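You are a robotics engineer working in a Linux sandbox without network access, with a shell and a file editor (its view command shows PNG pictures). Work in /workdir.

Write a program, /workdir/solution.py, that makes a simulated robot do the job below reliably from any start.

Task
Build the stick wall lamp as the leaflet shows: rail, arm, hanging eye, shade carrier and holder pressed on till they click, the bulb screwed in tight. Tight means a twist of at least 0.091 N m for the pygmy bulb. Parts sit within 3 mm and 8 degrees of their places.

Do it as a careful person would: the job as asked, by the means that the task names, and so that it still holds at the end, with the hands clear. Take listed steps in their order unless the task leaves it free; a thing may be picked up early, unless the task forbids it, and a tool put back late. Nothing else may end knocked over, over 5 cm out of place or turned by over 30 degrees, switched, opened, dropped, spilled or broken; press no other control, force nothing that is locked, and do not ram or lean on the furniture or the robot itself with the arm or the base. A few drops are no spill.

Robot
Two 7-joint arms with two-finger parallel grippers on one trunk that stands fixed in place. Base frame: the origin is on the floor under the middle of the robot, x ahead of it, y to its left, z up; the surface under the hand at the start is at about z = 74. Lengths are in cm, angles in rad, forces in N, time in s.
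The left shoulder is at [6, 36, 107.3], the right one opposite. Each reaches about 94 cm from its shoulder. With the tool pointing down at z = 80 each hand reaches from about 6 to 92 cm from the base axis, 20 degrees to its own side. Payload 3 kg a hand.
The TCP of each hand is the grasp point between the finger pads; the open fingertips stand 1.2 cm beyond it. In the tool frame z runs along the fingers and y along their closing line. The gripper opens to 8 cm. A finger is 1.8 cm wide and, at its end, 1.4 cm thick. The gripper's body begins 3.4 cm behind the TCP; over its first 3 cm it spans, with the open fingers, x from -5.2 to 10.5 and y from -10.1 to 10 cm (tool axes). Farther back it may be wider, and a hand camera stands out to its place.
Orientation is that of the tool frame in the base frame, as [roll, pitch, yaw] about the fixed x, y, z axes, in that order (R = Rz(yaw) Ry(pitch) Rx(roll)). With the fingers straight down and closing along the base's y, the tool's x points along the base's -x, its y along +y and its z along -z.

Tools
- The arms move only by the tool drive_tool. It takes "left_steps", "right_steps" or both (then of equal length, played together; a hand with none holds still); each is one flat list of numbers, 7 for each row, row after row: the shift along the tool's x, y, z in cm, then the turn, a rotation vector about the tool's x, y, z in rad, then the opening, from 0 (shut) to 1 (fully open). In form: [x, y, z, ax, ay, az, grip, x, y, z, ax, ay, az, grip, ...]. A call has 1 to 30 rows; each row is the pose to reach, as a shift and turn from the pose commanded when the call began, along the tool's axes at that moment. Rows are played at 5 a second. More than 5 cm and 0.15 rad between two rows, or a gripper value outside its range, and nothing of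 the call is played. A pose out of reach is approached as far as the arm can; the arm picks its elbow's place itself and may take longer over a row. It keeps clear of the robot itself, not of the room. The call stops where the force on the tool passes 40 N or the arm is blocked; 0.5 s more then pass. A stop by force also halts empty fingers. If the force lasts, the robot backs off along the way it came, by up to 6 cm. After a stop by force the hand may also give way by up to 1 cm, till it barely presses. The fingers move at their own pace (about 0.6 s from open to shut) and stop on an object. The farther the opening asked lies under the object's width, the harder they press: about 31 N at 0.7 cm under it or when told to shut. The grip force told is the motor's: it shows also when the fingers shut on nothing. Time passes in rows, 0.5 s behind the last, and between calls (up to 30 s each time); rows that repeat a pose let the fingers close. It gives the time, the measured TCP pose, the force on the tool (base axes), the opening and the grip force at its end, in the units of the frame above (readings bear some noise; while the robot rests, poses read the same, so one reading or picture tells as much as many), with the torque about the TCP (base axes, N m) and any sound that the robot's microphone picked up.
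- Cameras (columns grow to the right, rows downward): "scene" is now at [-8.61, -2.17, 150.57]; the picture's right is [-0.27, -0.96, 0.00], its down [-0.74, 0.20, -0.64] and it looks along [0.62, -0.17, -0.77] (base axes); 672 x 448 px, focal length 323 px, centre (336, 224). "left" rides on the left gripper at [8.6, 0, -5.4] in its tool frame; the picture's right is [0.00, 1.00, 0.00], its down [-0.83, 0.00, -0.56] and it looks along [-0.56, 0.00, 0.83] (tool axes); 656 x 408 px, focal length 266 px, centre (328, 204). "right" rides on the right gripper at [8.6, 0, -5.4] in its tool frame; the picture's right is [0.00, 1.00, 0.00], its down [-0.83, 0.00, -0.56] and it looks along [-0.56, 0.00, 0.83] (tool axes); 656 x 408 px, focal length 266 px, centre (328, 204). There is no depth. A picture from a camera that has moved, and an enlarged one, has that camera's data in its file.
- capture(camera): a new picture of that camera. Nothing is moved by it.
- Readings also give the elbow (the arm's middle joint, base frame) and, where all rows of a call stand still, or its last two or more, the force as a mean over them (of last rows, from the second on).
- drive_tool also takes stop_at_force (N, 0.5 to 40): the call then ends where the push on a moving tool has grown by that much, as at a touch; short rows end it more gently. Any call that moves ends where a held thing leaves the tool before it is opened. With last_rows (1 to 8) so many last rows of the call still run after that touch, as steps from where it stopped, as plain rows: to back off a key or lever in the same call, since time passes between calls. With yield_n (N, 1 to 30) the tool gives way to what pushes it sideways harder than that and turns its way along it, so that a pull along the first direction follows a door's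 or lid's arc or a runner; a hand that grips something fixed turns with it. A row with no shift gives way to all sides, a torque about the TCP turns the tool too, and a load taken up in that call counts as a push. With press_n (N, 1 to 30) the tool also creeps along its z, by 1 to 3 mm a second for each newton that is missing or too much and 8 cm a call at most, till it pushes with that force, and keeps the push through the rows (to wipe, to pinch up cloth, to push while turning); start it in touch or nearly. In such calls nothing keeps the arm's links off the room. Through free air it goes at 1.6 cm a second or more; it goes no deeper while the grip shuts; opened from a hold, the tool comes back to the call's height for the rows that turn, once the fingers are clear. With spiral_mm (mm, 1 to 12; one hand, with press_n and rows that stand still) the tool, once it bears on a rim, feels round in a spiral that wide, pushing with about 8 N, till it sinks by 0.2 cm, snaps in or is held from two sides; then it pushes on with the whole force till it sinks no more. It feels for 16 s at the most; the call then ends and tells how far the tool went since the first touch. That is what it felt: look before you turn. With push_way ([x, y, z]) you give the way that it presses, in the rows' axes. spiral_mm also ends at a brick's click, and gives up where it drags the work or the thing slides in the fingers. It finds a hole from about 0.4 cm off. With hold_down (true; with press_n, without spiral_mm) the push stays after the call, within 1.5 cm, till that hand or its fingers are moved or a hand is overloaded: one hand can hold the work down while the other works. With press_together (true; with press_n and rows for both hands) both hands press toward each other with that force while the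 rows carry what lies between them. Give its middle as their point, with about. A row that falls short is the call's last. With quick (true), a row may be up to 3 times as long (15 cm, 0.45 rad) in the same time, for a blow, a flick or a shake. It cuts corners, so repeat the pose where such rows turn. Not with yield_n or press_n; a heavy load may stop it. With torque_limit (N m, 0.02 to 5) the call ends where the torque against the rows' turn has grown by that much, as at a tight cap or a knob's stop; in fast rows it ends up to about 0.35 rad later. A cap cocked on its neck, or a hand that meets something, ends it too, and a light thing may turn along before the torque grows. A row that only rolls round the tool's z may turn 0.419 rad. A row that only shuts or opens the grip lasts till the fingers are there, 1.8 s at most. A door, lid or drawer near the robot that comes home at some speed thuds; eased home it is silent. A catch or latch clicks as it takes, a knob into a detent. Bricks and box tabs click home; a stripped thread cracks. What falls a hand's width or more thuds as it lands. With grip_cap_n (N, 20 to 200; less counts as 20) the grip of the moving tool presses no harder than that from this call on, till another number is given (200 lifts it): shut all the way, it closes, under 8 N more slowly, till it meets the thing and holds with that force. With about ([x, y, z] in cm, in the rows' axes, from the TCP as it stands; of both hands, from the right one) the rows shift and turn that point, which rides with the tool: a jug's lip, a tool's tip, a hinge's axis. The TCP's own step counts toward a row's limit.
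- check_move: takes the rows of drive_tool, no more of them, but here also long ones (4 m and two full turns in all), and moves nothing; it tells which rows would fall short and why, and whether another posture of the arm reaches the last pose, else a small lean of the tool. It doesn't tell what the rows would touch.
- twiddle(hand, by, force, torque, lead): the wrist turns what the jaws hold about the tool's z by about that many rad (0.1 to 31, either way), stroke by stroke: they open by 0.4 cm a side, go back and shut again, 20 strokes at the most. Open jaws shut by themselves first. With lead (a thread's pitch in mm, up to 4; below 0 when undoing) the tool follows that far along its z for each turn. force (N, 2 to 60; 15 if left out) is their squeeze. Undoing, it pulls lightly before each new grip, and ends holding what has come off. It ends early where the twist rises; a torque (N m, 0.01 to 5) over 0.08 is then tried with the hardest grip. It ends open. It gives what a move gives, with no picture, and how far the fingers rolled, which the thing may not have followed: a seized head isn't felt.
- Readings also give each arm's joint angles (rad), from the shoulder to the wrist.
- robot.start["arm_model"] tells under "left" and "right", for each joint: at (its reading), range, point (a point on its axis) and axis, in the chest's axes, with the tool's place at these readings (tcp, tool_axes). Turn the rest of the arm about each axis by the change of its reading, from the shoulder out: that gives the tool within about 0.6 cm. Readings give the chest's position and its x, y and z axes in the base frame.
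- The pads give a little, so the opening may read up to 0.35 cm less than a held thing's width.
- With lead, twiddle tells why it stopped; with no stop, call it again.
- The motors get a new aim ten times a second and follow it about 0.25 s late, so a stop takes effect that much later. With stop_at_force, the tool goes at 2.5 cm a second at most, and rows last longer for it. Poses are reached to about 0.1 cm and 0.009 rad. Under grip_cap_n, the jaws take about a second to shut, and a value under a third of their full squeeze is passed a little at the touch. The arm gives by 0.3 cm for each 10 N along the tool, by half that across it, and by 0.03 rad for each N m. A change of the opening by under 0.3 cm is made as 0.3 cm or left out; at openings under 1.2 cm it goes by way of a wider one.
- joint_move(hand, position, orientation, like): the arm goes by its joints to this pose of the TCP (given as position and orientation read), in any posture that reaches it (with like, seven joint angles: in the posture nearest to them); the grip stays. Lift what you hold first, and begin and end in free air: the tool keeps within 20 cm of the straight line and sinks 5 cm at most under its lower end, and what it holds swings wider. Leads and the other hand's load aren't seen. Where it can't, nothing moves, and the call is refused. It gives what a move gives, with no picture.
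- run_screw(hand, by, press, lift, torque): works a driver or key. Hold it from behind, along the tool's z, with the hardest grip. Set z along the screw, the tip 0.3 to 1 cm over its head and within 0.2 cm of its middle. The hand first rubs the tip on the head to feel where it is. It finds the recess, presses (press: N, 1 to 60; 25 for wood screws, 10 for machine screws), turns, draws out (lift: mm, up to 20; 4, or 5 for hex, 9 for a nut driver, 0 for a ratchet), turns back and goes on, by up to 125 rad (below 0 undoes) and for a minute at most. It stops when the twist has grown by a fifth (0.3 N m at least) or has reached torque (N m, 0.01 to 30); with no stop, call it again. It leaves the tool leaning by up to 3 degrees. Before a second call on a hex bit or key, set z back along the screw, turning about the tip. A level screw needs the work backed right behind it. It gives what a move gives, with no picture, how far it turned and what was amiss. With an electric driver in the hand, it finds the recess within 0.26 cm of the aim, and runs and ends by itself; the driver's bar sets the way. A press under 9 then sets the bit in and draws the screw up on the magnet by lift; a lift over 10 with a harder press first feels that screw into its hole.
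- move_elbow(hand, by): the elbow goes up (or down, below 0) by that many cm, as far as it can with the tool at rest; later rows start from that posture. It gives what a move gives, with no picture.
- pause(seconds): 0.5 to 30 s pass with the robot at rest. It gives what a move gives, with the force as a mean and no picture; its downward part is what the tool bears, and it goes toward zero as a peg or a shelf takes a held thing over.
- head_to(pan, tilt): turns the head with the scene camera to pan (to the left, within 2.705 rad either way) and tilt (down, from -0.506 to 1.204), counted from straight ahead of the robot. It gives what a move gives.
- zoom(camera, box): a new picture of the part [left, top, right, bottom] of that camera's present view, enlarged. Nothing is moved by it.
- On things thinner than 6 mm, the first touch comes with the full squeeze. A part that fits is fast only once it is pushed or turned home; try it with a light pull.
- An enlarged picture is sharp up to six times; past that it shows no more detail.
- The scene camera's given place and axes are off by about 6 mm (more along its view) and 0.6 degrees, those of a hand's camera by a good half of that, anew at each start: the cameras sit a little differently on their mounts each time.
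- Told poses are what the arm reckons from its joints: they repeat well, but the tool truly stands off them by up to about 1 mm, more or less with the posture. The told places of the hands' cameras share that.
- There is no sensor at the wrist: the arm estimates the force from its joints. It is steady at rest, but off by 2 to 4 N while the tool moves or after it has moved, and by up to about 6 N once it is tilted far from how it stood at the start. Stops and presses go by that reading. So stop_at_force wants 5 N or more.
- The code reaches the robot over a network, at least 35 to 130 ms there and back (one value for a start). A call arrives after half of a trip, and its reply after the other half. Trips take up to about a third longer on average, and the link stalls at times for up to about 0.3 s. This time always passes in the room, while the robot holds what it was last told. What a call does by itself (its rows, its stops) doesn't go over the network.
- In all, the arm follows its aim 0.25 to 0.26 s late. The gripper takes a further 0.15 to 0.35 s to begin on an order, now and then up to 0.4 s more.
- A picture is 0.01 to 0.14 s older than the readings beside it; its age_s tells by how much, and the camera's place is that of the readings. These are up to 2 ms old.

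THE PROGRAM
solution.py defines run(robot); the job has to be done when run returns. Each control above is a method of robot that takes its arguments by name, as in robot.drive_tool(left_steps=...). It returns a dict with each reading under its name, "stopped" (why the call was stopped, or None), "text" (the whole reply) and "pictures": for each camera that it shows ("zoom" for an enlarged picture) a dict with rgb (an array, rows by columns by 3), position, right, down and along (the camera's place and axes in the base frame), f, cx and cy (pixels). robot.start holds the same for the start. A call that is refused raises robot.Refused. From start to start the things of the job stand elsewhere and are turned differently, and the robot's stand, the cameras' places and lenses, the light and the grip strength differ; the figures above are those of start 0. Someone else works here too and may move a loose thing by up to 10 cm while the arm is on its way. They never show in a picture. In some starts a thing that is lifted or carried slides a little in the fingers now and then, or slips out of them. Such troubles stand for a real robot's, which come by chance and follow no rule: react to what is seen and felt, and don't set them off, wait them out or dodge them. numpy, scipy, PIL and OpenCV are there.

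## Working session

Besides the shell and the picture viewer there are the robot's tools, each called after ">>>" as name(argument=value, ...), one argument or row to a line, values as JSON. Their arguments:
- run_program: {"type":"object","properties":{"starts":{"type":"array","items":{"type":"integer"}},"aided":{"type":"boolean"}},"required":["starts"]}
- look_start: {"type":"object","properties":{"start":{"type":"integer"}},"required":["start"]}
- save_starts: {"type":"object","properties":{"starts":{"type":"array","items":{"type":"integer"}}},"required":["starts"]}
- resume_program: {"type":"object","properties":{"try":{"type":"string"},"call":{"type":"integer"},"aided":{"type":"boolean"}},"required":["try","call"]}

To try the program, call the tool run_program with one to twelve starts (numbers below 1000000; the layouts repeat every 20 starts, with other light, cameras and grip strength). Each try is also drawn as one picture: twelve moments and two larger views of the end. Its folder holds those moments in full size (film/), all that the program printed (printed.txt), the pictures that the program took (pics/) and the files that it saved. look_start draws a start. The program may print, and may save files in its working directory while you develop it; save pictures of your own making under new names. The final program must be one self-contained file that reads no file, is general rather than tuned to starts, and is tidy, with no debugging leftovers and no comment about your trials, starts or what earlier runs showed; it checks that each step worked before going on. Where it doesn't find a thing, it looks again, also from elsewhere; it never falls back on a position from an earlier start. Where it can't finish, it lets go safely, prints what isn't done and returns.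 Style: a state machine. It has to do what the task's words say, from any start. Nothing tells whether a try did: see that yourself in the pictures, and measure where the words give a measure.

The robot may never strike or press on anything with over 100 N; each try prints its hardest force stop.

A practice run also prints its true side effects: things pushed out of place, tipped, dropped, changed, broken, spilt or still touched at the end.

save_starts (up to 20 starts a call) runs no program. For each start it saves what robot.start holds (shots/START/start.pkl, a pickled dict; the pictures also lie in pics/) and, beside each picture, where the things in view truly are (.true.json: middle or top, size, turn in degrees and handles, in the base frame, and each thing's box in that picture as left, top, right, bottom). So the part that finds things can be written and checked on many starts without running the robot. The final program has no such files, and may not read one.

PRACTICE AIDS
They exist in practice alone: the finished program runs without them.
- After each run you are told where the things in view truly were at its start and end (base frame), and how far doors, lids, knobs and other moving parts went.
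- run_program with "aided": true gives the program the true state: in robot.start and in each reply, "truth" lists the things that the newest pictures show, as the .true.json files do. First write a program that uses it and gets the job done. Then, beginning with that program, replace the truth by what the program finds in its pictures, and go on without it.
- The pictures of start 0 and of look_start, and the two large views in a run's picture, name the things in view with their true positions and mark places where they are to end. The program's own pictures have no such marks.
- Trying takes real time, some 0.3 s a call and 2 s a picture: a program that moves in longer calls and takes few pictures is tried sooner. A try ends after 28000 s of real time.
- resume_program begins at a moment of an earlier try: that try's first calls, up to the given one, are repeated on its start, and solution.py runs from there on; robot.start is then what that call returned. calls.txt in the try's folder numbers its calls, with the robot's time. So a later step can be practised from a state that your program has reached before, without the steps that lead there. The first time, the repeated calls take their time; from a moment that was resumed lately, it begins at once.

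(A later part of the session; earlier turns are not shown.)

```bash
cd /workdir && cat src/c_fit.py src/d_board.py
```

```text
# ---------------------------------------------------------------------------- fitting shapes to pictures

class View:
    """A picture with the pose of its camera, and the solids that may block the sight."""

    def __init__(self, picture, camera, blockers=()):
        self.rgb = np.asarray(picture["rgb"], np.float32)[..., :3]
        self.f, self.centre = picture["f"], np.array([picture["cx"], picture["cy"]], float)
        self.size = np.array(self.rgb.shape[1::-1])
        self.camera, self.blockers = camera, list(blockers)
        self.play = (0,) * 6
        self._maps = {}

    def project(self, points):
        """Pixel coordinates and depths."""
        q = (points - self.camera[:3, 3]) @ self.camera[:3, :3]
        depth = np.maximum(q[..., 2], 1e-3)
        return self.centre + self.f * q[..., :2] / depth[..., None], depth

    def cast(self, pixels, z=0.0):
        """Where the rays through these pixels meet a level plane."""
        rays = np.c_[(pixels - self.centre) / self.f, np.ones(len(pixels))] @ self.camera[:3, :3].T
        return self.camera[:3, 3] + rays * ((z - self.camera[2, 3]) / np.minimum(rays[:, 2:], -1e-3))

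    def shows(self, pixels, margin=3):
        return ((pixels > margin) & (pixels < self.size - margin)).all(-1)

    @staticmethod
    def sample(image, pixels):
        grid = (pixels.reshape(len(pixels), -1, 2) - 0.5).astype(np.float32)
        out = cv2.remap(image, grid, None, cv2.INTER_LINEAR, borderMode=cv2.BORDER_REPLICATE)
        return out.reshape(pixels.shape[:-1] + image.shape[2:])

    def green(self):
        """Where the picture has the colour of the board."""
        r, g, b = np.moveaxis(np.log(cv2.GaussianBlur(self.rgb, (0, 0), 0.7) + 5), -1, 0)
        return (g - r > 0.08) & (g - b > 0.15) & (g - b < 0.6)

    def edge_maps(self, slack):
        """For twelve directions, how clear an edge lies within slack pixels of each pixel."""
        slack = max(1, round(slack))
        if slack not in self._maps:
            blur = max(1.0, 0.3 * slack)
            image = cv2.GaussianBlur(self.rgb, (0, 0), blur)
            gain = (blur + 1.0) / 8 / (image.mean(2, keepdims=True) + 25)
            gx, gy = (cv2.Sobel(image, cv2.CV_32F, *d) * gain for d in ((1, 0), (0, 1)))
            xx, xy, yy = (gx * gx).mean(2), (gx * gy).mean(2), (gy * gy).mean(2)
            disc = cv2.getStructuringElement(cv2.MORPH_ELLIPSE, (2 * slack + 1,) * 2)
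            maps = []
            for t in np.arange(12) * PI / 12:
                c, s = np.float32(np.cos(t)), np.float32(np.sin(t))
                across = c * c * xx + 2 * c * s * xy + s * s * yy
                clear = (across / (xx + yy + 1e-9)) ** 4 * across / (across + 0.06 ** 2)
                maps.append(cv2.GaussianBlur(cv2.dilate(clear, disc), (0, 0), 0.5 * slack))
            self._maps[slack] = np.array(maps)
        return self._maps[slack]


@dataclass(eq=False)
class Body:
    """A shape at a pose, which a fit may change by about `play` along and about the axes `axes`."""
    shape: Shape
    pose: np.ndarray
    play: tuple = (0, 0, 0, 0, 0, 0)
    axes: np.ndarray = None
    support: float = 0.0
    seen: float = 0.0

    def pivot(self):
        return self.pose @ pose(self.shape.middle) if self.axes is None else self.axes


def visible_edges(view, body, others):
    """Edge points of a body in a view: places, pixels, normals, pixels per cm and lengths."""
    eye = view.camera[:3, 3]
    shape = body.shape
    index = shape.outline(apply(inverse(body.pose), eye))
    points = apply(body.pose, shape.at[index])
    keep = view.shows(view.project(points)[0]) & (points[:, 2] > -0.02)
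    for other in (body, *others, *view.blockers):
        back = inverse(other.pose)
        keep[keep] = ~other.shape.hides(apply(back, points[keep]), apply(back, eye))
    index, points = index[keep], points[keep]
    pixels, depth = view.project(points)
    run = (view.project(points + 0.01 * shape.along[index] @ body.pose[:3, :3].T)[0] - pixels) / 0.01
    scale = view.f / depth
    length = shape.length[index] * np.linalg.norm(run, axis=1) / scale
    return points, pixels, unit(run[:, ::-1] * (1, -1)), scale, length


def nearest_edges(view, pixels, normals, reach):
    """Offset in pixels and clearness of the best edge along each normal."""
    steps = np.arange(-np.ceil(reach) - 4, np.ceil(reach) + 4.1, 0.5)
    sideways = (normals[:, ::-1] * (1, -1))[:, None, None] * np.linspace(-2, 2, 3)[:, None]
    patch = view.sample(view.rgb, (pixels[:, None] + normals[:, None] * steps[:, None])[:, :, None] + sideways)
    profile = patch.mean(2)
    slope = np.sqrt((ndimage.gaussian_filter1d(profile, 2.0, axis=1, order=1) ** 2).mean(2)) * 2
    contrast = 2 * slope / (profile.mean(2) + 25)
    clear = contrast ** 2 / (contrast ** 2 + 0.05 ** 2)
    peak = (slope >= np.roll(slope, 1, 1)) & (slope > np.roll(slope, -1, 1)) & (np.abs(steps) <= reach)
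    merit = peak * clear * contrast ** 0.3 * np.exp(-(steps / reach) ** 2)
    rows, k = np.arange(len(pixels)), merit.argmax(1).clip(1, len(steps) - 2)
    before, at, after = (slope[rows, k + d] for d in (-1, 0, 1))
    offset = steps[k] + (0.25 * (before - after) / np.minimum(before - 2 * at + after, -1e-6)).clip(-0.5, 0.5)
    return offset, clear[rows, k] * peak[rows, k]


def refine(views, bodies, fixed=(), reaches=(0.15, 0.1, 0.06, 0.05)):
    """Moves the bodies, and the cameras if they have play, till the edges match the pictures."""
    play = np.concatenate([item.play for item in (*bodies, *views)]).astype(float)
    free = play > 0
    total = np.zeros(len(play))
    for reach in reaches:
        rows, misses, weights, owners, lengths, slack = [], [], [], [], [], []
        for (v, view), (b, body) in itertools.product(enumerate(views), enumerate(bodies)):
            others = [o for o in (*bodies, *fixed) if o is not body]
            points, pixels, normals, scale, length = visible_edges(view, body, others)
            if not len(points):
                continue
            offset, clear = nearest_edges(view, pixels, normals, max(1.5, reach * np.median(scale)))
            lever = np.c_[normals, -((pixels - view.centre) / view.f * normals).sum(1)] @ view.camera[:3, :3].T
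            row = np.zeros((len(points), len(play)))
            for column, axes, sign in ((b, body.pivot(), 1), (len(bodies) + v, view.camera, -1)):
                local = lever @ axes[:3, :3]
                row[:, 6 * column:6 * column + 6] = sign * np.c_[local, np.cross(apply(inverse(axes), points), local)]
            rows.append(row[:, free])
            misses.append(offset / scale)
            weights.append(clear)
            lengths.append(length)
            slack.append(np.maximum(0.04, 0.8 / scale))
            owners.append(np.full(len(points), b))
        if not rows:
            break
        rows, misses, weights, owners, lengths, slack = map(np.concatenate, (rows, misses, weights, owners, lengths, slack))
        step, left = np.zeros(len(play)), misses
        for _ in range(5):
            w = weights * lengths / 0.03 ** 2 / (1 + (left / (0.35 * reach)) ** 2)
            step[free] = np.linalg.solve(rows.T @ (rows * w[:, None]) + np.diag(play[free] ** -2.0),
                                         rows.T @ (w * misses) - total[free] / play[free] ** 2)
            left = misses - rows @ step[free]
        total += step
        for b, body in enumerate(bodies):
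            axes = body.pivot()
            body.pose = axes @ from_vector(step[6 * b:6 * b + 6]) @ inverse(axes) @ body.pose
            mine = owners == b
            body.seen = lengths[mine].sum()
            body.support = (weights * lengths * np.exp(-(left / slack) ** 2))[mine].sum() / max(body.seen, 1.0)
        for v, view in enumerate(views, len(bodies)):
            view.camera = view.camera @ from_vector(step[6 * v:6 * v + 6])


def search(views, body, moves, slack, fixed=(), keep=3):
    """The best distinct poses among moves (vectors in the body's pivot axes) by their edges."""
    axes = body.pivot()
    turns = Rotation.from_rotvec(moves[:, 3:]).as_matrix()
    score = np.zeros(len(moves))
    for view in views:
        points, _, normals, scale, length = visible_edges(view, body, fixed)
        if len(points) < 5:
            continue
        pick = np.searchsorted(np.cumsum(length), (np.arange(200) + 0.5) / 200 * length.sum())
        maps = view.edge_maps(slack * np.median(scale))
        way = np.round(np.arctan2(normals[pick, 1], normals[pick, 0]) / PI * 12).astype(int) % 12
        local = apply(inverse(axes), points[pick]) @ turns.transpose(0, 2, 1) + moves[:, None, :3]
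        pixels = view.project(apply(axes, local))[0]
        u, v = np.moveaxis(pixels.clip(0, view.size - 1).astype(int), -1, 0)
        score += np.where(view.shows(pixels, 0), maps[way, v, u], 0.2).mean(1) * length.sum()
    metric = moves * np.r_[1, 1, 1, [np.linalg.norm(body.shape.high - body.shape.low) / 3] * 3]
    found = []
    while len(found) < keep and score.max() > 0:
        best = score.argmax()
        found.append(axes @ from_vector(moves[best]) @ inverse(axes) @ body.pose)
        score[np.linalg.norm(metric - metric[best], axis=1) < 2.5 * slack] = 0
    return found


def locate(views, body, ranges, fixed=(), step=0.12):
    """Fits a body that may be off by the given ranges along and about its pivot axes."""
    radius = np.linalg.norm(body.shape.high - body.shape.low) / 2
    while True:
        grids = [span(r, step if k < 3 else step / radius * 1.5) for k, r in enumerate(ranges)]
        if np.prod([len(g) for g in grids]) < 12000:
            break
        step *= 1.15
    best = Body(body.shape, body.pose, body.play, body.axes)
    for start in search(views, body, lattice(*grids), 0.6 * step, fixed):
        trial = Body(body.shape, start, body.play, body.axes)
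        refine(views, [trial], fixed, (1.3 * step, 0.12, 0.08, 0.05))
        if trial.support * trial.seen > best.support * best.seen:
            best = trial
    return best


# ---------------------------------------------------------------------------- the board and what is on it

BOARD = np.array([37.0, 15.0])      # half its length and width
TABLE_Z, BOARD_THICKNESS = 74.0, 1.9
BOARD_RIM = Shape([box(-37, 37, -15, 15, -0.015, 0)], step=0.5)
VOXEL = 0.3


def camera_pose(picture):
    u, _, v = np.linalg.svd(np.array([picture["right"], picture["down"], picture["along"]], float).T)
    m = pose(picture["position"])
    m[:3, :3] = u @ v
    return m


def find_board(picture):
    """The rough pose of the board in the base frame, or None if it is not wholly in the picture."""
    view = View(picture, camera_pose(picture))
    mask = cv2.morphologyEx(view.green().astype(np.uint8), cv2.MORPH_OPEN, np.ones((3, 3)))
    count, labels, stats, _ = cv2.connectedComponentsWithStats(mask)
    if count < 2:
        return None
    rows, columns = np.nonzero(labels == 1 + stats[1:, cv2.CC_STAT_AREA].argmax())
    z = TABLE_Z + BOARD_THICKNESS
    points = view.cast(np.c_[columns, rows] + 0.5, z)[:, :2].astype(np.float32)
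    centre, sides, angle = cv2.minAreaRect(points)
    if np.abs(np.sort(sides)[::-1] - 2 * BOARD).max() > 3.5:
        return None
    yaw = np.radians(angle if sides[0] > sides[1] else angle + 90)
    return flat(*centre, z, yaw % PI - PI)


def grid_lines(view, reach):
    """Points of the board's grid, with the pixels at which they show and the lines' normals there."""
    across = lattice(np.arange(-35, 36, 2.0), np.arange(-13.5, 14, 1.0), [0.0])
    along = lattice(np.arange(-34.5, 35, 1.0), np.arange(-14, 15, 2.0), [0.0])
    points = np.vstack([across, along])
    ways = np.repeat([(0, 1.0, 0), (1.0, 0, 0)], [len(across), len(along)], axis=0)
    pixels, depth = view.project(points)
    keep = view.shows(pixels, 8) & (depth > 3)
    points, ways, pixels = points[keep], ways[keep], pixels[keep]
    if len(points) < 50:
        return points, pixels, pixels
    run = view.project(points + 0.3 * ways)[0] - pixels
    normals = unit(run[:, ::-1] * (1, -1))
    scale = 10 * np.abs(((view.project(points + 0.1 * ways[:, [1, 0, 2]])[0] - pixels) * normals).sum(1))
    steps = span(reach + 0.25, 0.02)
    patch = (pixels[:, None] + normals[:, None] * np.outer(scale, steps)[..., None])[:, :, None]
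    patch = patch + run[:, None, None] * np.linspace(-1, 1, 7)[:, None]
    width = max(0.05, 0.8 / np.median(scale)) / 0.02
    profile = view.sample(np.log(view.rgb.sum(2) + 10), patch).mean(2).astype(float)
    ridge = -ndimage.gaussian_filter1d(profile, width, axis=1, order=2, mode="nearest", truncate=6) * width ** 2
    rows, k = np.arange(len(points)), ridge[:, 12:-12].argmax(1) + 12
    before, at, after = (ridge[rows, k + d] for d in (-1, 0, 1))
    offset = steps[k] + 0.01 * (before - after) / np.minimum(before - 2 * at + after, -1e-9)
    clean = view.sample(cv2.erode(view.green().astype(np.float32), np.ones((3, 3))), patch).min((1, 2)) > 0.5
    good = clean & (at > 0.008) & (at >= np.maximum(before, after)) & (scale > 3.5)
    return points[good], (pixels + normals * (offset * scale)[:, None])[good], normals[good]


def register(view):
    """Corrects a wide view's camera pose by the board's rim and grid.  Tells whether that worked."""
    mask = np.repeat(view.green()[..., None] * 200.0, 3, axis=2)
    outline = View({"rgb": mask, "f": view.f, "cx": view.centre[0], "cy": view.centre[1]}, view.camera, view.blockers)
    rim = Body(BOARD_RIM, np.eye(4), (2, 2, 0.5, 0.005, 0.005, 0.05))
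    rim.pose = (search([outline], rim, lattice(span(3, 0.3), span(3, 0.3), [0], [0], [0], span(0.04, 0.01)), 0.4)
                or [rim.pose])[0]
    refine([outline], [rim], reaches=(1.2, 0.8, 0.5))
    view.camera = inverse(rim.pose) @ view.camera
    for reach in (0.7, 0.4, 0.2):
        points, pixels, normals = grid_lines(view, reach)
        if len(points) < 150:
            return False
        start = view.camera

        def misses(change):
            view.camera = start @ from_vector(change)
            return ((view.project(points)[0] - pixels) * normals).sum(1)

        left = misses(least_squares(misses, np.zeros(6), loss="soft_l1", f_scale=0.3).x)
    return np.median(np.abs(left)) < 0.4


def calibrate(told, true, board):
    """The board's pose in the base frame and the camera's offset, from told and true camera poses."""
    def misses(x):
        each = [to_vector(inverse(board @ from_vector(x[:6]) @ b) @ a @ from_vector(x[6:])) for a, b in zip(told, true)]
        return np.r_[(np.array(each) / ((0.04,) * 3 + (0.001,) * 3)).ravel(), x[6:] / ((0.4,) * 3 + (0.006,) * 3)]

    fit = least_squares(misses, np.zeros(12), loss="soft_l1")
    return board @ from_vector(fit.x[:6]), from_vector(fit.x[6:]), np.abs(fit.fun).max()


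def carve(views):
    """A voxel map over the board: 1 where a thing may be, 0 where the board shows through."""
    axes = span(BOARD[0], VOXEL), span(BOARD[1], VOXEL), (np.arange(40) + 0.5) * VOXEL
    points = lattice(*axes)
    free, hidden = np.zeros(len(points), bool), np.zeros(len(points), int)
    for view in views:
        pixels, depth = view.project(points)
        index = np.nonzero(view.shows(pixels) & (depth > 3))[0]
        u, v = pixels[index].astype(int).T
        green = cv2.erode(view.green().astype(np.uint8), np.ones((2, 2)))[v, u] > 0
        free[index[green]] = True
        hidden[index] += (np.abs(view.cast(pixels[index])[:, :2]) < BOARD - 0.3).all(1)
    return np.where(free, 0, np.where(hidden > 1, 1, 0.3)).astype(np.float32).reshape([len(a) for a in axes])


def match(volume, shape, rest, keep=4):
    """The best (score, pose) of a shape in the voxel map, lying as `rest` has it and turned any way."""
    corners = apply(rest, np.vstack(shape.corners))
    centre = np.r_[(corners.min(0) + corners.max(0))[:2] / 2, 0]
    radius = np.linalg.norm((corners - centre)[:, :2], axis=1).max()
    low, high = corners.min(0) - 1.2, corners.max(0) + 1.2
    low[2], high[2] = 0.1, min(high[2], volume.shape[2] * VOXEL - 0.01)
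    cloud = np.random.default_rng(0).uniform(low, high, (6000, 3))
    distance = shape.distance(apply(inverse(rest), cloud))
    inner, outer = cloud[distance < 0][:120], cloud[(distance > 0.5) & (distance < 1.2)]
    shaded = sum(shape.hides(apply(inverse(rest), outer - np.outer(outer[:, 2] + 0.1, way)),
                             apply(inverse(rest), 1e4 * np.array(way))).astype(int)
                 for way in ((0, 0, 1), (0.7, 0, 1), (-0.7, 0, 1), (0, 0.7, 1), (0, -0.7, 1)))
    outer = outer[shaded < 3][:200]
    weights = np.r_[np.full(len(inner), 1 / len(inner)), np.full(len(outer), -1 / len(outer))].astype(np.float32)
    pad = int((radius + 2) / VOXEL) + 2
    layers = np.ascontiguousarray(np.pad(volume, ((pad, pad), (pad, pad), (0, 0))).transpose(2, 0, 1))
    nx, ny = volume.shape[:2]
    best, best_yaw = np.full((nx, ny), -1, np.float32), np.zeros((nx, ny))
    for yaw in np.linspace(0, 2 * PI, 4 * int(np.ceil(PI * radius / 0.9)), endpoint=False):
        cells = apply(flat(0, 0, 0, yaw), np.vstack([inner, outer]) - centre) / VOXEL + (pad + 0.5, pad + 0.5, 0)
        score = np.zeros((nx, ny), np.float32)
        for (i, j, k), weight in zip(cells.astype(int), weights):
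            score += weight * layers[k, i:i + nx, j:j + ny]
        best_yaw[score > best] = yaw
        best = np.maximum(best, score)
    found = []
    for _ in range(keep):
        i, j = np.unravel_index(best.argmax(), best.shape)
        at = flat((i - nx // 2) * VOXEL, (j - ny // 2) * VOXEL, 0, best_yaw[i, j])
        found.append((float(best[i, j]), at @ pose(-centre) @ rest))
        best[max(0, i - 7):i + 8, max(0, j - 7):j + 8] = -1
    return found
```

```bash
cd /workdir && cat src/e_hand.py
```

```text
# ---------------------------------------------------------------------------- the hands

DOWN = pose(turn=(0, PI, 0))
OPEN = 8.0


class Trouble(Exception):
    """Something did not go as planned."""


def tool_pose(point, yaw, pitch=0.0):
    """Fingers down, the camera looking along the yaw; pitch swings the camera's sight downward."""
    return flat(*point, yaw) @ pose(turn=(0, pitch, 0)) @ DOWN


class Link:
    """The robot's controls, with the newest readings and the clicks that were heard."""

    def __init__(self, robot):
        self.robot, self.readings, self.clicks = robot, dict(robot.start), 0

    def __call__(self, control, **arguments):
        try:
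            reply = getattr(self.robot, control)(**arguments)
        except self.robot.Refused as refusal:
            raise Trouble(f"{control} was refused: {refusal}") from refusal
        if "left_position" in reply:
            self.readings = reply
        self.clicks += str(reply.get("heard")).count("snap")
        return reply


class Hand:
    def __init__(self, link, side):
        self.link, self.side = link, side
        self.sign = 1 if side == "left" else -1
        self.board = np.eye(4)       # the board in the base frame, as this arm reckons
        self.offset = np.eye(4)      # the camera's true pose against its told one
        self.aim = self.reading()    # the pose last commanded, in the base frame
        self.opening = self.gap
        self.load = None             # what it holds, as a body in the tool frame
        picture = link.readings["pictures"][side]
        self.mount = inverse(self.aim) @ camera_pose(picture)
        self.lens = {key: picture[key] for key in ("rgb", "f", "cx", "cy")}

    def reading(self):
        m = pose(self.link.readings[self.side + "_position"])
        m[:3, :3] = Rotation.from_euler("xyz", self.link.readings[self.side + "_orientation"]).as_matrix()
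        return m

    @property
    def tool(self):
        return inverse(self.board) @ self.reading()

    @property
    def gap(self):
        return self.link.readings[self.side + "_finger_gap"]

    @property
    def push(self):
        """The force with which the tool bears down."""
        return self.link.readings[self.side + "_force"][2]

    def body(self, with_camera=True):
        boxes = hand_boxes(self.gap)
        return Body(Shape(blanks=boxes if with_camera else boxes[:2] + boxes[6:]), self.tool)

    def swing(self, tool):
        """The tool's yaw from this hand's middle posture, counted outward."""
        middle = PI / 2 - 0.6 * self.sign
        across = tool[:3, 1]
        return -self.sign * ((np.arctan2(-across[0], across[1]) - middle + PI) % (2 * PI) - PI)

    def rows(self, steps, opening):
        return [float(x) for step in steps for x in (*step, np.clip(opening / OPEN, 0, 1))]

    def play(self, steps, **options):
        """Plays rows, given as vectors from the commanded pose, and keeps track of that pose."""
        reply = self.link("drive_tool", **{self.side + "_steps": self.rows(steps, self.opening)}, **options)
        self.aim = self.aim @ from_vector(steps[-1])
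        if reply["stopped"] or "press_n" in options:
            self.aim = self.reading()
        return reply

    def move(self, goal, speed=3.0, **options):
        """Goes straight to a pose, gently at both ends, at about `speed` cm a row."""
        while True:
            way = to_vector(inverse(self.aim) @ self.board @ goal)
            count = max(1, int(np.ceil(max(np.linalg.norm(way[:3]) / speed, np.linalg.norm(way[3:]) / 0.09))))
            shares = (1 - np.cos(np.linspace(0, PI, min(count, 29) + 2)[1:])) / 2 * min(1, 29 / count)
            reply = self.play(np.outer(shares, way), **options)
            if reply["stopped"] or count <= 29:
                break
        distance, angle = apart(self.aim, self.reading())
        self.aim = between(self.aim, self.reading(), 1.0 if distance > 0.15 or angle > 0.015 else 0.3)
        return reply

    def go(self, goal, speed=3.0):
        """A move through free air, which has to arrive."""
        for _ in range(2):
            stopped = self.move(goal, speed)["stopped"]
            distance, angle = apart(self.tool, goal)
            if stopped:
                raise Trouble(f"the {self.side} hand was stopped: {stopped}")
            if distance < 0.3 and angle < 0.03:
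                return
        raise Trouble(f"the {self.side} hand fell short by {distance:.1f} cm and {angle:.2f} rad")

    def feel(self, shift, force, pace=0.25):
        """Shifts the tool along the board's axes till it meets the force.  Tells whether it did."""
        way = np.r_[(inverse(self.aim) @ self.board)[:3, :3] @ shift, 0, 0, 0]
        count = int(np.clip(np.ceil(np.linalg.norm(shift) / pace), 1, 30))
        return bool(self.play(np.outer(np.arange(1, count + 1) / count, way), stop_at_force=force)["stopped"])

    def relax(self):
        """Takes back whatever the tool is pushed beyond where it stands."""
        if apart(self.aim, self.reading())[0] > 0.15:
            way = to_vector(inverse(self.aim) @ self.reading())
            self.play(np.outer((0.4, 0.8, 1), way))

    def set_gap(self, gap, squeeze=200):
        self.opening = min(gap, OPEN)
        self.play(np.zeros((2, 6)), grip_cap_n=squeeze)

    def reaches(self, *goals):
        steps = [to_vector(inverse(self.aim) @ self.board @ goal) for goal in goals]
        reply = self.link("check_move", **{self.side + "_steps": self.rows(steps, self.opening)})
        return not reply.get(self.side + " hand would fall short")

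    def facing(self, point, distance, yaw, pitch):
        """The tool pose at which the camera has the point in the middle of its picture."""
        tool = tool_pose((0, 0, 0), yaw, pitch)
        tool[:3, 3] = point - apply(tool @ self.mount, (0, 0, distance))
        return tool

    def view(self, picture):
        return View(picture, inverse(self.board) @ camera_pose(picture) @ self.offset, [self.body(False)])

    def look(self, points):
        """An enlarged picture that takes in these points."""
        whole = View(self.lens, self.tool @ self.mount @ self.offset)
        pixels = whole.project(np.asarray(points, float))[0].clip(0, whole.size)
        half = whole.size / 2 * np.clip((np.ptp(pixels, axis=0) / whole.size).max(), 1 / 6, 1)
        centre = ((pixels.min(0) + pixels.max(0)) / 2).clip(half, whole.size - half)
        corners = [int(round(x)) for x in (*(centre - half), *(centre + half))]
        return self.view(self.link("zoom", camera=self.side, box=corners)["pictures"]["zoom"])


def clearance(points, bodies, limit=5.0):
    """The least distance of the points from the bodies, the board and the leaflet's side of the table."""
    y, z = points[:, 1], points[:, 2]
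    behind = np.maximum(BOARD[1] + 1.5 + 0.3 * z - y, z - 26)
    least = min(limit, z.min(), behind.min())
    for body in bodies:
        local = apply(inverse(body.pose), points)
        near = ((local > body.shape.low - least) & (local < body.shape.high + least)).all(1)
        if near.any():
            least = min(least, body.shape.distance(local[near]).min())
        if least <= 0:
            break
    return least
```

```bash
cd /workdir && cat src/f_job.py
```

```text
# ---------------------------------------------------------------------------- the job

@dataclass(eq=False)
class Item:
    """A part that lies about, on its stand or not."""
    kind: Kind
    pose: np.ndarray
    stored: bool

    def body(self, play=(0,) * 6):
        return Body(self.kind.stored if self.stored else self.kind.shape, self.pose, play)


@dataclass(eq=False)
class Progress:
    """What is known of the work so far."""
    step: int = 0
    plate: np.ndarray = None
    lamp: Shape = PLATE.shape
    items: list = field(default_factory=list)
    stands: list = field(default_factory=list)
    item: Item = None
    worker: str = "left"
    grasp: np.ndarray = None
    tries: int = 0


TORQUES = (0.12,)
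LEVEL_PLAY = (1, 1, 0.03, 0, 0, 0.2)


class Job:
    """The state machine.  Each state is a method that returns the next one."""

    def __init__(self, robot):
        self.link = Link(robot)
        self.hands = {side: Hand(self.link, side) for side in ("left", "right")}
        self.now = Progress()

    def run(self):
        state = self.survey
        while state:
            state = state()

    # ---- helpers

    @property
    def kind(self):
        return STEPS[self.now.step][0]

    @property
    def home(self):
        return self.now.plate @ pose(STEPS[self.now.step][1])

    @property
    def worker(self):
        return self.hands[self.now.worker]

    def other(self, hand):
        return self.hands["right" if hand.side == "left" else "left"]

    def obstacles(self, but=None):
        now = self.now
        bodies = [item.body() for item in now.items if item is not but] + now.stands
        bodies += [Body(GLASS, item.pose) for item in now.items if item.kind is BULB and item is not but]
        return bodies + ([Body(now.lamp, now.plate)] if now.plate is not None else [])

    def travel(self, hand, goal, margin=2.0):
        """Goes up, across and down, as low as the things on the way allow."""
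        points = surface_points(hand_boxes(hand.gap), 1.5)
        if hand.load:
            points = np.vstack([points, apply(hand.load.pose, surface_points(hand.load.shape.corners))])
        bodies = self.obstacles() + [self.other(hand).body()]
        start = hand.tool
        for height in np.arange(max(start[2, 3], goal[2, 3]), 48, 1.5):
            route = [raised(end, height - end[2, 3]) for end in (start, goal)]
            if abs(hand.swing(start) - hand.swing(goal)) > 2.4:
                route.insert(1, tool_pose((route[0] + route[1])[:3, 3] / 2, PI / 2 - 0.6 * hand.sign))
            if all(clearance(apply(between(a, b, share), points), bodies) > margin
                   for a, b in zip(route, route[1:]) for share in np.linspace(0, 1, 16)):
                break
        else:
            raise Trouble(f"no free way for the {hand.side} hand")
        for stop in route:
            if apart(stop, hand.tool)[0] > 0.3 or apart(stop, hand.tool)[1] > 0.02:
                hand.go(stop)
        if apart(goal, hand.tool)[0] > 0.3:
            hand.go(goal, 2.0)

    def park(self, hand):
        self.travel(hand, tool_pose((-26 * hand.sign, -4, 30), PI / 2 - 0.6 * hand.sign))

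    def settle(self):
        self.link("pause", seconds=0.6)

    def scan(self, hand):
        """Wide views of this hand's half of the board, which also calibrate its camera."""
        told, views = [], []
        tallest = max([b.pose[2, 3] + b.shape.high[2] for b in self.obstacles()], default=0)
        distance = 29 + 1.25 * max(0, tallest - 12)
        for x, turn, pitch in ((23, 0.0, 0.0), (23, 0.8, 0.15), (13, -0.5, 0.6), (18, -1.4, 0.1)):
            self.travel(hand, hand.facing((-x * hand.sign, 0, 0), distance, PI / 2 + turn * hand.sign, pitch))
            self.settle()
            picture = self.link("capture", camera=hand.side)["pictures"][hand.side]
            view = hand.view(picture)
            if register(view):
                told.append(camera_pose(picture))
                views.append(view)
        if len(views) < 3:
            raise Trouble("the board's grid was not made out")
        hand.board, hand.offset, misfit = calibrate(told, [v.camera for v in views], hand.board)
        log('calib', hand.side, len(views), to_vector(hand.board), to_vector(hand.offset), misfit)
        if misfit > 12:
            raise Trouble("the views of the board disagree")
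        return views

    def twins(self, item):
        """The poses that a rough look cannot tell from the item's."""
        middle = pose(item.kind.shape.middle * (1, 1, 0))
        flips = (0, PI) if item.kind.turns == 1 else (0,)
        return [item.pose @ middle @ flat(0, 0, 0, flip) @ inverse(middle) for flip in flips]

    def pin_down(self, views, item, reach, flips=True):
        """The best fit of an item to the views."""
        shape = item.body().shape
        turn = min(0.4, 2 * reach / np.linalg.norm((shape.high - shape.low)[:2]))
        fits = [locate(views, Body(shape, start, LEVEL_PLAY), (reach, reach, 0, 0, 0, turn))
                for start in (self.twins(item) if flips else [item.pose])]
        return max(fits, key=lambda fit: fit.support)

    def plan_grasp(self, item):
        """The hand and the grasp, in the part's frame, that leave the most room at both ends."""
        kind, options = item.kind, []
        hand = self.worker
        points = surface_points(hand_boxes(min(OPEN, kind.width + 2 * kind.room))[:6])
        bodies = self.obstacles(item)
        for k, pitch in itertools.product(range(kind.grips), (0, 0.15, -0.15, 0.3, -0.3, 0.45, -0.45)):
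            grasp = tool_pose(kind.grip, 2 * PI * k / kind.grips, pitch)
            home = self.nearest_home(item.pose)
            ends = (item.pose @ grasp, home @ grasp)
            swings = np.array([hand.swing(end) for end in ends])
            if np.abs(swings).max() < 2.0:
                room = min(clearance(apply(raised(end, up), points), bodies, 1.6) for end in ends for up in (0, 2, 4))
                options.append((4 * room - 3 * abs(pitch) - 0.5 * np.abs(swings - 0.8).mean(), room, grasp, ends))
        for _, room, grasp, ends in sorted(options, key=lambda option: -option[0])[:6]:
            if room > 0.3 and hand.reaches(*ends):
                log('grasp', hand.side, 'room', room, 'swing', hand.swing(ends[0]), 'tilt', np.arccos(-grasp[2, 2]))
                return grasp
        raise Trouble(f"no free grasp on the {kind.name}")

    def nearest_home(self, at):
        homes = [self.home @ flat(0, 0, 0, 2 * PI * k / self.kind.turns) for k in range(self.kind.turns)]
        return min(homes, key=lambda home: apart(home, at)[1])

    def fit_region(self):
        """Points that bound what has to be seen to fit the present part."""
        r = self.kind.sight
        if self.kind is ARM:
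            return apply(self.home, box(-4, 3, -2, 2, 0, 11))
        return apply(self.home, box(-r, r, -0.5 * r, 0.5 * r, -1, 3.5))

    def post_watcher(self, work):
        """Puts the free hand where its camera sees the place from the far side."""
        hand = self.other(self.worker)
        spot = self.fit_region().mean(0)
        points = surface_points(hand_boxes(hand.gap), 1.5)
        busy = Body(Shape(blanks=hand_boxes(OPEN)), raised(work, self.kind.entry + 0.7))
        rise = 0.45 if spot[2] < 8 else 0.22
        for distance, aside, lift in itertools.product((25, 30), (0.55, 0.8, 0.3, -0.5), (0, 0.2)):
            goal = hand.facing(spot, distance, PI / 2 - hand.sign * (PI / 2 - aside), rise + lift - 0.97)
            cloud = apply(goal, points)
            if clearance(cloud, self.obstacles()) > 2.5 and clearance(cloud, [busy], 6) > 4 and hand.reaches(goal):
                log('watch', distance, aside, lift)
                return self.travel(hand, goal)
        raise Trouble("no place for the watching hand")

    def sight_lamp(self, views, reach, fixed=()):
        axes = pose(self.home[:3, 3])
        lamp = Body(self.now.lamp, self.now.plate, (1, 1, 0.1, 0.003, 0.003, 0.2), axes)
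        return locate(views, lamp, (reach, reach, 0, 0, 0, reach / 8), fixed)

    def measure(self):
        """Fits the held part and the lamp to the pictures of both hands.  Tells whether both were seen."""
        hand = self.worker
        self.settle()
        tool = hand.tool
        held = Body(hand.load.shape, tool @ hand.load.pose, (1, 0.1, 1, 0.01, 0.3, 0.3) if self.kind.grips > 4 else (1, 0.1, 1, 0.004, 0.3, 0.003), tool)
        region = np.vstack([self.fit_region(), apply(held.pose, box(*np.c_[held.shape.low, held.shape.high].ravel()).clip(None, (9, 9, 4)))])
        own, far = views = [hand.look(region), self.other(hand).look(region)]
        far.blockers.append(hand.body())
        own.blockers.append(self.other(hand).body())
        lamp = self.sight_lamp(views, 0.6, [held])
        far.play = (0.15, 0.15, 0.15, 0.003, 0.003, 0.003)
        refine(views, [lamp], [held], (0.25, 0.15, 0.1))
        far.play = (0,) * 6
        held = locate(views, held, (0.6, 0, 0.6, 0, 0.12, 0), [lamp])
        far.play = (0.05, 0.05, 0.05, 0.002, 0.002, 0.002)
        refine(views, [lamp, held], (), (0.1, 0.07, 0.05))
        show(self.kind.name, views, [lamp, held])
        log('measure: slid', to_vector(inverse(tool) @ held.pose @ inverse(hand.load.pose)), 'sup %.2f/%.0f' % (held.support, held.seen),
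            'lamp', to_vector(lamp.pose), 'sup %.2f/%.0f' % (lamp.support, lamp.seen))
        if min(held.support, lamp.support) < 0.35:
            return False
        hand.load.pose = inverse(tool) @ held.pose
        self.now.plate = lamp.pose
        return True

    def seat_pose(self):
        """The tool pose that has the held part in its place."""
        hand = self.worker
        return self.nearest_home(hand.tool @ hand.load.pose) @ inverse(hand.load.pose)

    def offset(self):
        """Where the held part stands from its place."""
        at = self.worker.tool @ self.worker.load.pose
        return to_vector(inverse(self.nearest_home(at)) @ at)

    # ---- states

    def survey(self):
        """Finds the board, calibrates the hand cameras and finds the plate and the parts."""
        now = self.now
        board = find_board(self.link("capture", camera="scene")["pictures"]["scene"])
        if board is None:
            raise Trouble("the board was not found")
        for hand in self.hands.values():
            hand.board = board
        views = []
        for hand in self.hands.values():
            self.park(self.other(hand))
            views += self.scan(hand)
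        volume = carve(views)
        now.items = []
        dump('scan', views)
        options = []
        for kind in [PLATE] + list(dict(STEPS)):
            found = match(volume, kind.stored, flat(0, 0, kind.stand_z))
            for score, at in found:
                if score > found[0][0] - 0.2:
                    fit = self.pin_down(views, Item(kind, at, True), 0.5)
                    options.append((score + fit.support, Item(kind, fit.pose, True)))
                    log(kind.name, '%.2f %.2f' % (score, fit.support), to_vector(fit.pose)[[0, 1, 5]])
        wanted = [PLATE] + [kind for kind, _ in STEPS]
        for merit, item in sorted(options, key=lambda option: -option[0]):
            if item.kind in wanted and all(apart(item.pose, other.pose)[0] > 3 for other in now.items):
                wanted.remove(item.kind)
                now.items.append(item)
        plate = next(item for item in now.items if item.kind is PLATE)
        now.items.remove(plate)
        now.plate = plate.pose
        return self.approach

    def approach(self):
        """Goes over the next part and looks at it closely."""
        now, kind = self.now, self.kind
        log('=====', kind.name, self.link.readings['t'])
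        item = now.item = min((i for i in now.items if i.kind is kind), key=lambda i: -i.pose[1, 3])
        side = "left" if item.pose[0, 3] < now.plate[0, 3] else "right"
        if side != now.worker:
            self.park(self.worker)
        now.worker = side
        now.grasp = self.plan_grasp(item)
        hand = self.worker
        hand.set_gap(kind.width + 2 * kind.room)
        self.travel(hand, raised(item.pose @ now.grasp, 4), 1.2)
        self.post_watcher(self.nearest_home(item.pose) @ now.grasp)
        self.settle()
        shape = item.body().shape
        view = hand.look(apply(item.pose, box(*np.c_[shape.low - 0.8, shape.high + 0.8].ravel())))
        fit = self.pin_down([view], item, 0.5, False)
        show(kind.name, [view], [fit])
        log('sight', to_vector(fit.pose), fit.support)
        item.pose = fit.pose
        return self.pick

    def pick(self):
        now, kind, hand = self.now, self.kind, self.worker
        item = now.item
        goal = item.pose @ now.grasp
        hand.go(raised(goal, 3))
        if hand.feel(goal[:3, 3] - hand.tool[:3, 3], 8, 0.5):
            raise Trouble(f"the fingers met something at the {kind.name}")
        hand.set_gap(0, kind.squeeze)
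        log('gap', hand.gap, 'at', to_vector(inverse(goal) @ hand.tool))
        if abs(hand.gap - kind.width) > 0.25:
            raise Trouble(f"the fingers did not close on the {kind.name}")
        hand.load = Body(kind.shape, inverse(hand.tool) @ item.pose)
        hand.load.pose[1, 3] = 0
        now.items.remove(item)
        if item.stored and kind.stand:
            now.stands.append(Body(Shape(blanks=kind.stand), item.pose))
        hand.go(raised(hand.tool, 3.5), 1.0)
        return self.carry

    def carry(self):
        self.travel(self.worker, raised(self.seat_pose(), self.kind.entry + 1.0), 1.0)
        return self.align

    def align(self):
        hand, kind = self.worker, self.kind
        for _ in range(3):
            if not self.measure():
                raise Trouble("not seen")
            off = self.offset()
            log('off', off)
            hand.go(raised(self.seat_pose(), kind.entry + 0.35), 0.5)
            if np.abs(off[:2]).max() < 0.3 and np.abs(off[3:]).max() < 0.03:
                break
        return self.insert

    def insert(self):
        hand, kind = self.worker, self.kind
        log('before', self.offset())
        way = self.seat_pose()[:3, 3] - hand.tool[:3, 3]
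        met = hand.feel(way * (1 + 0.3 / np.linalg.norm(way)), 6, 0.2)
        log('in', met, self.offset(), hand.link.readings[hand.side + '_force'], self.link.clicks)
        return self.press if kind.clicks else self.release

    def press(self):
        hand = self.worker
        for force in (32, 36):
            clicks = self.link.clicks
            met = hand.feel(np.array([0, 0, -1.5]), force, 0.1)
            log('press', force, met, self.offset(), hand.link.readings[hand.side + '_force'], self.link.clicks)
            hand.relax()
            log('relaxed', self.offset(), hand.link.readings[hand.side + '_force'])
            if self.link.clicks > clicks:
                break
        return self.release

    def release(self):
        now, hand, kind = self.now, self.worker, self.kind
        home = self.nearest_home(hand.tool @ hand.load.pose)
        hand.set_gap(kind.width + 2 * kind.room)
        hand.load = None
        hand.go(raised(hand.tool, 3.5), 1.0)
        self.settle()
        region = self.fit_region()
        own, far = views = [hand.look(region), self.other(hand).look(region)]
        far.blockers.append(hand.body())
        part = Body(kind.shape, home, (.3, .3, 1, .05, .05, .1))
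        lamp = self.sight_lamp(views, 0.6, [part])
        far.play = (0.15, 0.15, 0.15, 0.003, 0.003, 0.003)
        refine(views, [lamp], [part], (0.25, 0.15, 0.1))
        far.play = (0,) * 6
        part.pose = lamp.pose @ inverse(now.plate) @ home
        part = locate(views, part, (.2, .2, .8, 0, 0, 0), [lamp])
        refine(views, [lamp, part], (), (0.1, 0.07, 0.05))
        now.plate = lamp.pose
        show(kind.name + ' done', views, [lamp, part])
        log('placed', to_vector(inverse(self.nearest_home(part.pose)) @ part.pose), 'sup %.2f' % part.support, 'lamp', to_vector(lamp.pose), '%.2f' % lamp.support)
        now.lamp = now.lamp.joined(kind.shape, inverse(now.plate) @ self.nearest_home(part.pose), kind is BRACE)
        if kind is BULB:
            return self.steady
        now.step += 1
        return self.approach if now.step < len(STEPS) else self.finish

    def steady(self):
        """One hand holds the plate down by its free end, so that the lamp does not turn with the bulb."""
        hand = self.worker
        goal = self.now.plate @ tool_pose((9.2, 0, 2.0), PI, -0.35)
        hand.set_gap(6)
        self.travel(hand, raised(goal, 1.0))
        met = hand.feel(np.array([0, 0, -2.0]), 6)
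        way = (inverse(hand.aim) @ hand.board)[:3, :3] @ (0, 0, -1)
        r = hand.play(np.zeros((5, 6)), press_n=18, hold_down=True, push_way=[float(x) for x in way])
        log('hold', met, to_vector(inverse(goal) @ hand.tool), r[hand.side + '_force'], r['stopped'])
        return self.tighten

    def tighten(self):
        hand = self.other(self.worker)
        goal = tool_pose(apply(self.home, BULB.grip), PI / 2 - 0.6 * hand.sign)
        hand.set_gap(5)
        self.travel(hand, raised(goal, 4))
        hand.go(goal, 1.0)
        for torque in TORQUES:
            r = self.link("twiddle", hand=hand.side, by=20, force=15, torque=torque, lead=2.8)
            log('twiddle', torque, {k: v for k, v in r.items() if k not in ('text', 'pictures', 'truth') and not any(w in k for w in ('chest', 'head', 'elbow', 'joint', 'orient'))}, to_vector(inverse(goal) @ hand.tool))
            if 'truth' in r: log([t for t in r['truth'] if 'bulb' in t['name'] or 'plate' in t['name']])
        hand.aim = hand.reading()
        hand.set_gap(5)
        hand.go(raised(hand.tool, 5))
        self.worker.relax()
        self.worker.go(raised(self.worker.tool, 4))
        self.park(hand)
        self.now.step += 1
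        return self.approach

    def finish(self):
        for hand in self.hands.values():
            self.park(hand)


def run(robot):
    Job(robot).run()
```

```bash
cd /workdir && cat dev/dbg.py dev/build.py dev/ed.py dev/last.sh dev/ov.py dev/tl.py; ls runs shots
```

```text
# ======================= development hooks
import pickle, base64, zlib, time, sys, traceback
np.set_printoptions(precision=3, suppress=True, linewidth=200)
_N = [0]; _CALLS = [0]
def dump(n, views): pickle.dump([dict(rgb=v.rgb.astype(np.uint8), f=v.f, cx=v.centre[0], cy=v.centre[1], C=v.camera, bl=[(b.shape.source, b.pose) for b in v.blockers]) for v in views], open('d%03d_%s.pkl' % (_CALLS[0], n), 'wb'))
def log(*a): print(*a)
def _overlay(view, bodies):
    im = np.ascontiguousarray(view.rgb.astype(np.uint8))
    for b in bodies:
        P, px, n, sc, L = visible_edges(view, b, [o for o in bodies if o is not b])
        if not len(P): continue
        off, cl = nearest_edges(view, px, n, max(1.5, 0.06 * np.median(sc)))
        for p, o, c, s in zip(px, off, cl, sc):
            col = (0, 0, 255) if c > .3 and abs(o / s) < .03 else (255, 0, 0) if c > .3 else (255, 0, 255)
            cv2.circle(im, tuple(int(x) for x in (p - .5) * 16), 14, col, -1, cv2.LINE_AA, 4)
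    return im[::-1, ::-1]
def show(name, views, bodies):
    _N[0] += 1
    cv2.imwrite('o%02d_%s.jpg' % (_N[0], name.replace(' ', '_')), np.hstack([_overlay(v, bodies) for v in views])[..., ::-1], [1, 92])
_KINDS = {k.name: k for k in [PLATE] + [s[0] for s in STEPS]}
class _P(pickle.Pickler):
    def persistent_id(self, o):
        if isinstance(o, Kind): return ('k', o.name)
        if isinstance(o, Shape):
            for k in _KINDS.values():
                if o is k.shape: return ('s', k.name)
            return ('n', o.source)
        if isinstance(o, (Body, Item, Progress)):
            return ('o', type(o).__name__, id(o), dict(o.__dict__))
class _U(pickle.Unpickler):
    seen = {}
    def persistent_load(self, p):
        if p[0] == 'k': return _KINDS[p[1]]
        if p[0] == 's': return _KINDS[p[1]].shape
        if p[0] == 'n': return Shape(*p[1])
        if p[2] not in self.seen:
            cls = globals()[p[1]]; o = cls.__new__(cls)
            if p[1] == 'Progress': o.__init__()
            o.__dict__.update(p[3]); self.seen[p[2]] = o
        return self.seen[p[2]]
_call0 = Link.__call__
def _call(self, control, **a):
    _CALLS[0] += 1
    r = _call0(self, control, **a)
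    if r.get('heard'): print('   heard', r['heard'])
    if r.get('stopped') and 'changed by as much' not in r['stopped']: print('   stopped', r['stopped'][:250])
    if control == 'check_move' and 'short' in r['text']: print('   check', r['text'][28:260])
    return r
Link.__call__ = _call
_go0 = Hand.go
def _go(self, goal, *a, **k):
    try: return _go0(self, goal, *a, **k)
    except Trouble as t:
        if 'short' in str(t):
            print('   short', to_vector(goal), self.link.readings[self.side + '_joint angles']); self.reaches(goal)
        raise
Hand.go = _go
def _wrap(name):
    f = getattr(Job, name)
    def g(self):
        d = dict(state=name, now=self.now, calls=_CALLS[0], clicks=self.link.clicks, hands={s: {k: v for k, v in h.__dict__.items() if k not in ('link', 'lens')} for s, h in self.hands.items()})
        with open('st_%03d_%d_%s.pkl' % (_CALLS[0], self.now.step, name), 'wb') as fh: _P(fh).dump(d)
        return f(self)
    g.__name__ = name
    setattr(Job, name, g)
_src = [n for n in Job.__dict__ if callable(Job.__dict__[n])]
for _n in _src[_src.index('survey'):]:
    if Job.__dict__[_n].__code__.co_argcount == 1: _wrap(_n)
RESUME = None
def run(robot):
    import io
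    t0 = time.time()
    if RESUME:
        d = _U(io.BytesIO(zlib.decompress(base64.b64decode(RESUME)))).load()
        pics = {s: dict(rgb=np.zeros((408, 656, 3), np.uint8), f=266.2, cx=328, cy=204, position=[0, 0, 0], right=[1, 0, 0], down=[0, 1, 0], along=[0, 0, 1]) for s in ('left', 'right')}
        st = dict(robot.start if 'left_position' in robot.start else robot.pause(seconds=0.5)); st['pictures'] = pics
        class R:
            start = st
            def __getattr__(s, n): return getattr(robot, n)
        job = Job(R()); job.now = d['now']; _CALLS[0] = d['calls'] + ('left_position' not in robot.start); job.link.clicks = d['clicks']
        for s, h in job.hands.items(): h.__dict__.update(d['hands'][s])
        first = getattr(job, d['state']); real = job.survey
        def once():
            job.survey = real
            return first()
        job.survey = once
    else:
        job = Job(robot)
    try: job.run()
    except Exception: traceback.print_exc(file=sys.stdout, limit=-3)
    print('-' * 1600)
    print('real time %.0f cpu %.0f' % (time.time() - t0, time.process_time()))
import sys,glob,base64,zlib
src=''.join(open(f).read() for f in sorted(glob.glob('/workdir/src/[a-z]_*.py')))
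dbg=open('/workdir/dev/dbg.py').read()
for a in sys.argv[1:]:
    if a.endswith('.pkl'): dbg=dbg.replace('RESUME = None','RESUME = %r'%base64.b64encode(zlib.compress(open(a,'rb').read())))
    elif a.endswith('.py'): dbg+=open(a).read()
open('/workdir/solution.py','w').write(src+dbg)
def sub(f,a,b,n=1):
    f='/workdir/src/'+f; s=open(f).read(); assert s.count(a)>=1,(f,a); assert n is None or s.count(a)==n,(f,a,s.count(a)); open(f,'w').write(s.replace(a,b))
#!/bin/bash
cat $(ls -d /workdir/runs/* | tail -${1:-1} | head -1)/printed.txt | grep -v '^ *$' | cut -c1-230
import sys,cv2,glob,numpy as np
run=sys.argv[1]; run=glob.glob('/workdir/runs/%s*'%run)[0]; sc=float(sys.argv[2])
ims=[cv2.resize(cv2.imread(glob.glob(run+'/o%02d_*'%int(n))[0]),None,fx=sc,fy=sc,interpolation=cv2.INTER_AREA) for n in sys.argv[3:]]
rows=[];cur=[]
for i in ims:
    if cur and sum(x.shape[1] for x in cur)+i.shape[1]>1700: rows.append(np.hstack(cur));cur=[]
    cur.append(i)
rows.append(np.hstack(cur)); W=max(r.shape[1] for r in rows)
cv2.imwrite('/workdir/v/a.png',np.vstack([np.pad(r,((0,2),(0,W-r.shape[1]),(0,0))) for r in rows]))
import sys,pickle,glob,time
for f in sorted(glob.glob('/workdir/src/[a-z]_*.py')): exec(compile(open(f).read(),f,'exec'))
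np.set_printoptions(precision=3,suppress=True,linewidth=170)
def row(ims):
    H=max(i.shape[0] for i in ims)
    return np.hstack([np.pad(i,((0,H-i.shape[0]),(0,4),(0,0))) for i in ims])
def put(ims,name,cols=None):
    if cols: ims=[row(ims[i:i+cols]) for i in range(0,len(ims),cols)]
    W=max(i.shape[1] for i in ims)
    cv2.imwrite('/workdir/v/'+name,np.vstack([np.pad(i,((0,4),(0,W-i.shape[1]),(0,0))) for i in ims])[...,::-1])
def overlay(view,bodies,fixed=(),k=1.0,crop=False):
    im=cv2.resize(view.rgb.astype(np.uint8),None,fx=k,fy=k,interpolation=cv2.INTER_CUBIC); A=[]
    for b in bodies:
        P,px,n,sc,L=visible_edges(view,b,[o for o in (*bodies,*fixed) if o is not b])
        if not len(P): continue
        off,cl=nearest_edges(view,px,n,max(1.5,0.06*np.median(sc))); A.append(px*k)
        for p,o,c,s in zip(px,off,cl,sc):
            col=(0,0,255) if c>.3 and abs(o/s)<.025 else (255,0,0) if c>.3 else (255,0,255)
            cv2.circle(im,tuple(int(x) for x in (p*k-.5)*16),16,col,-1,cv2.LINE_AA,4)
    if crop and A:
        A=np.vstack(A); lo=np.maximum(A.min(0)-20,0).astype(int); hi=(A.max(0)+20).astype(int); im=im[lo[1]:hi[1],lo[0]:hi[0]]
    return np.ascontiguousarray(im[::-1,::-1])
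runs:
002_start1
003_start0
004_start0
005_start0
006_start0
007_start0
008_start0
009_start0
010_start0
011_start0
012_start0
013_start0
014_start0
015_start0
016_start0
017_start0
018_start0

shots:
0
1
10
11
12
13
14
15
16
17
18
19
2
3
4
5
6
7
8
9
```

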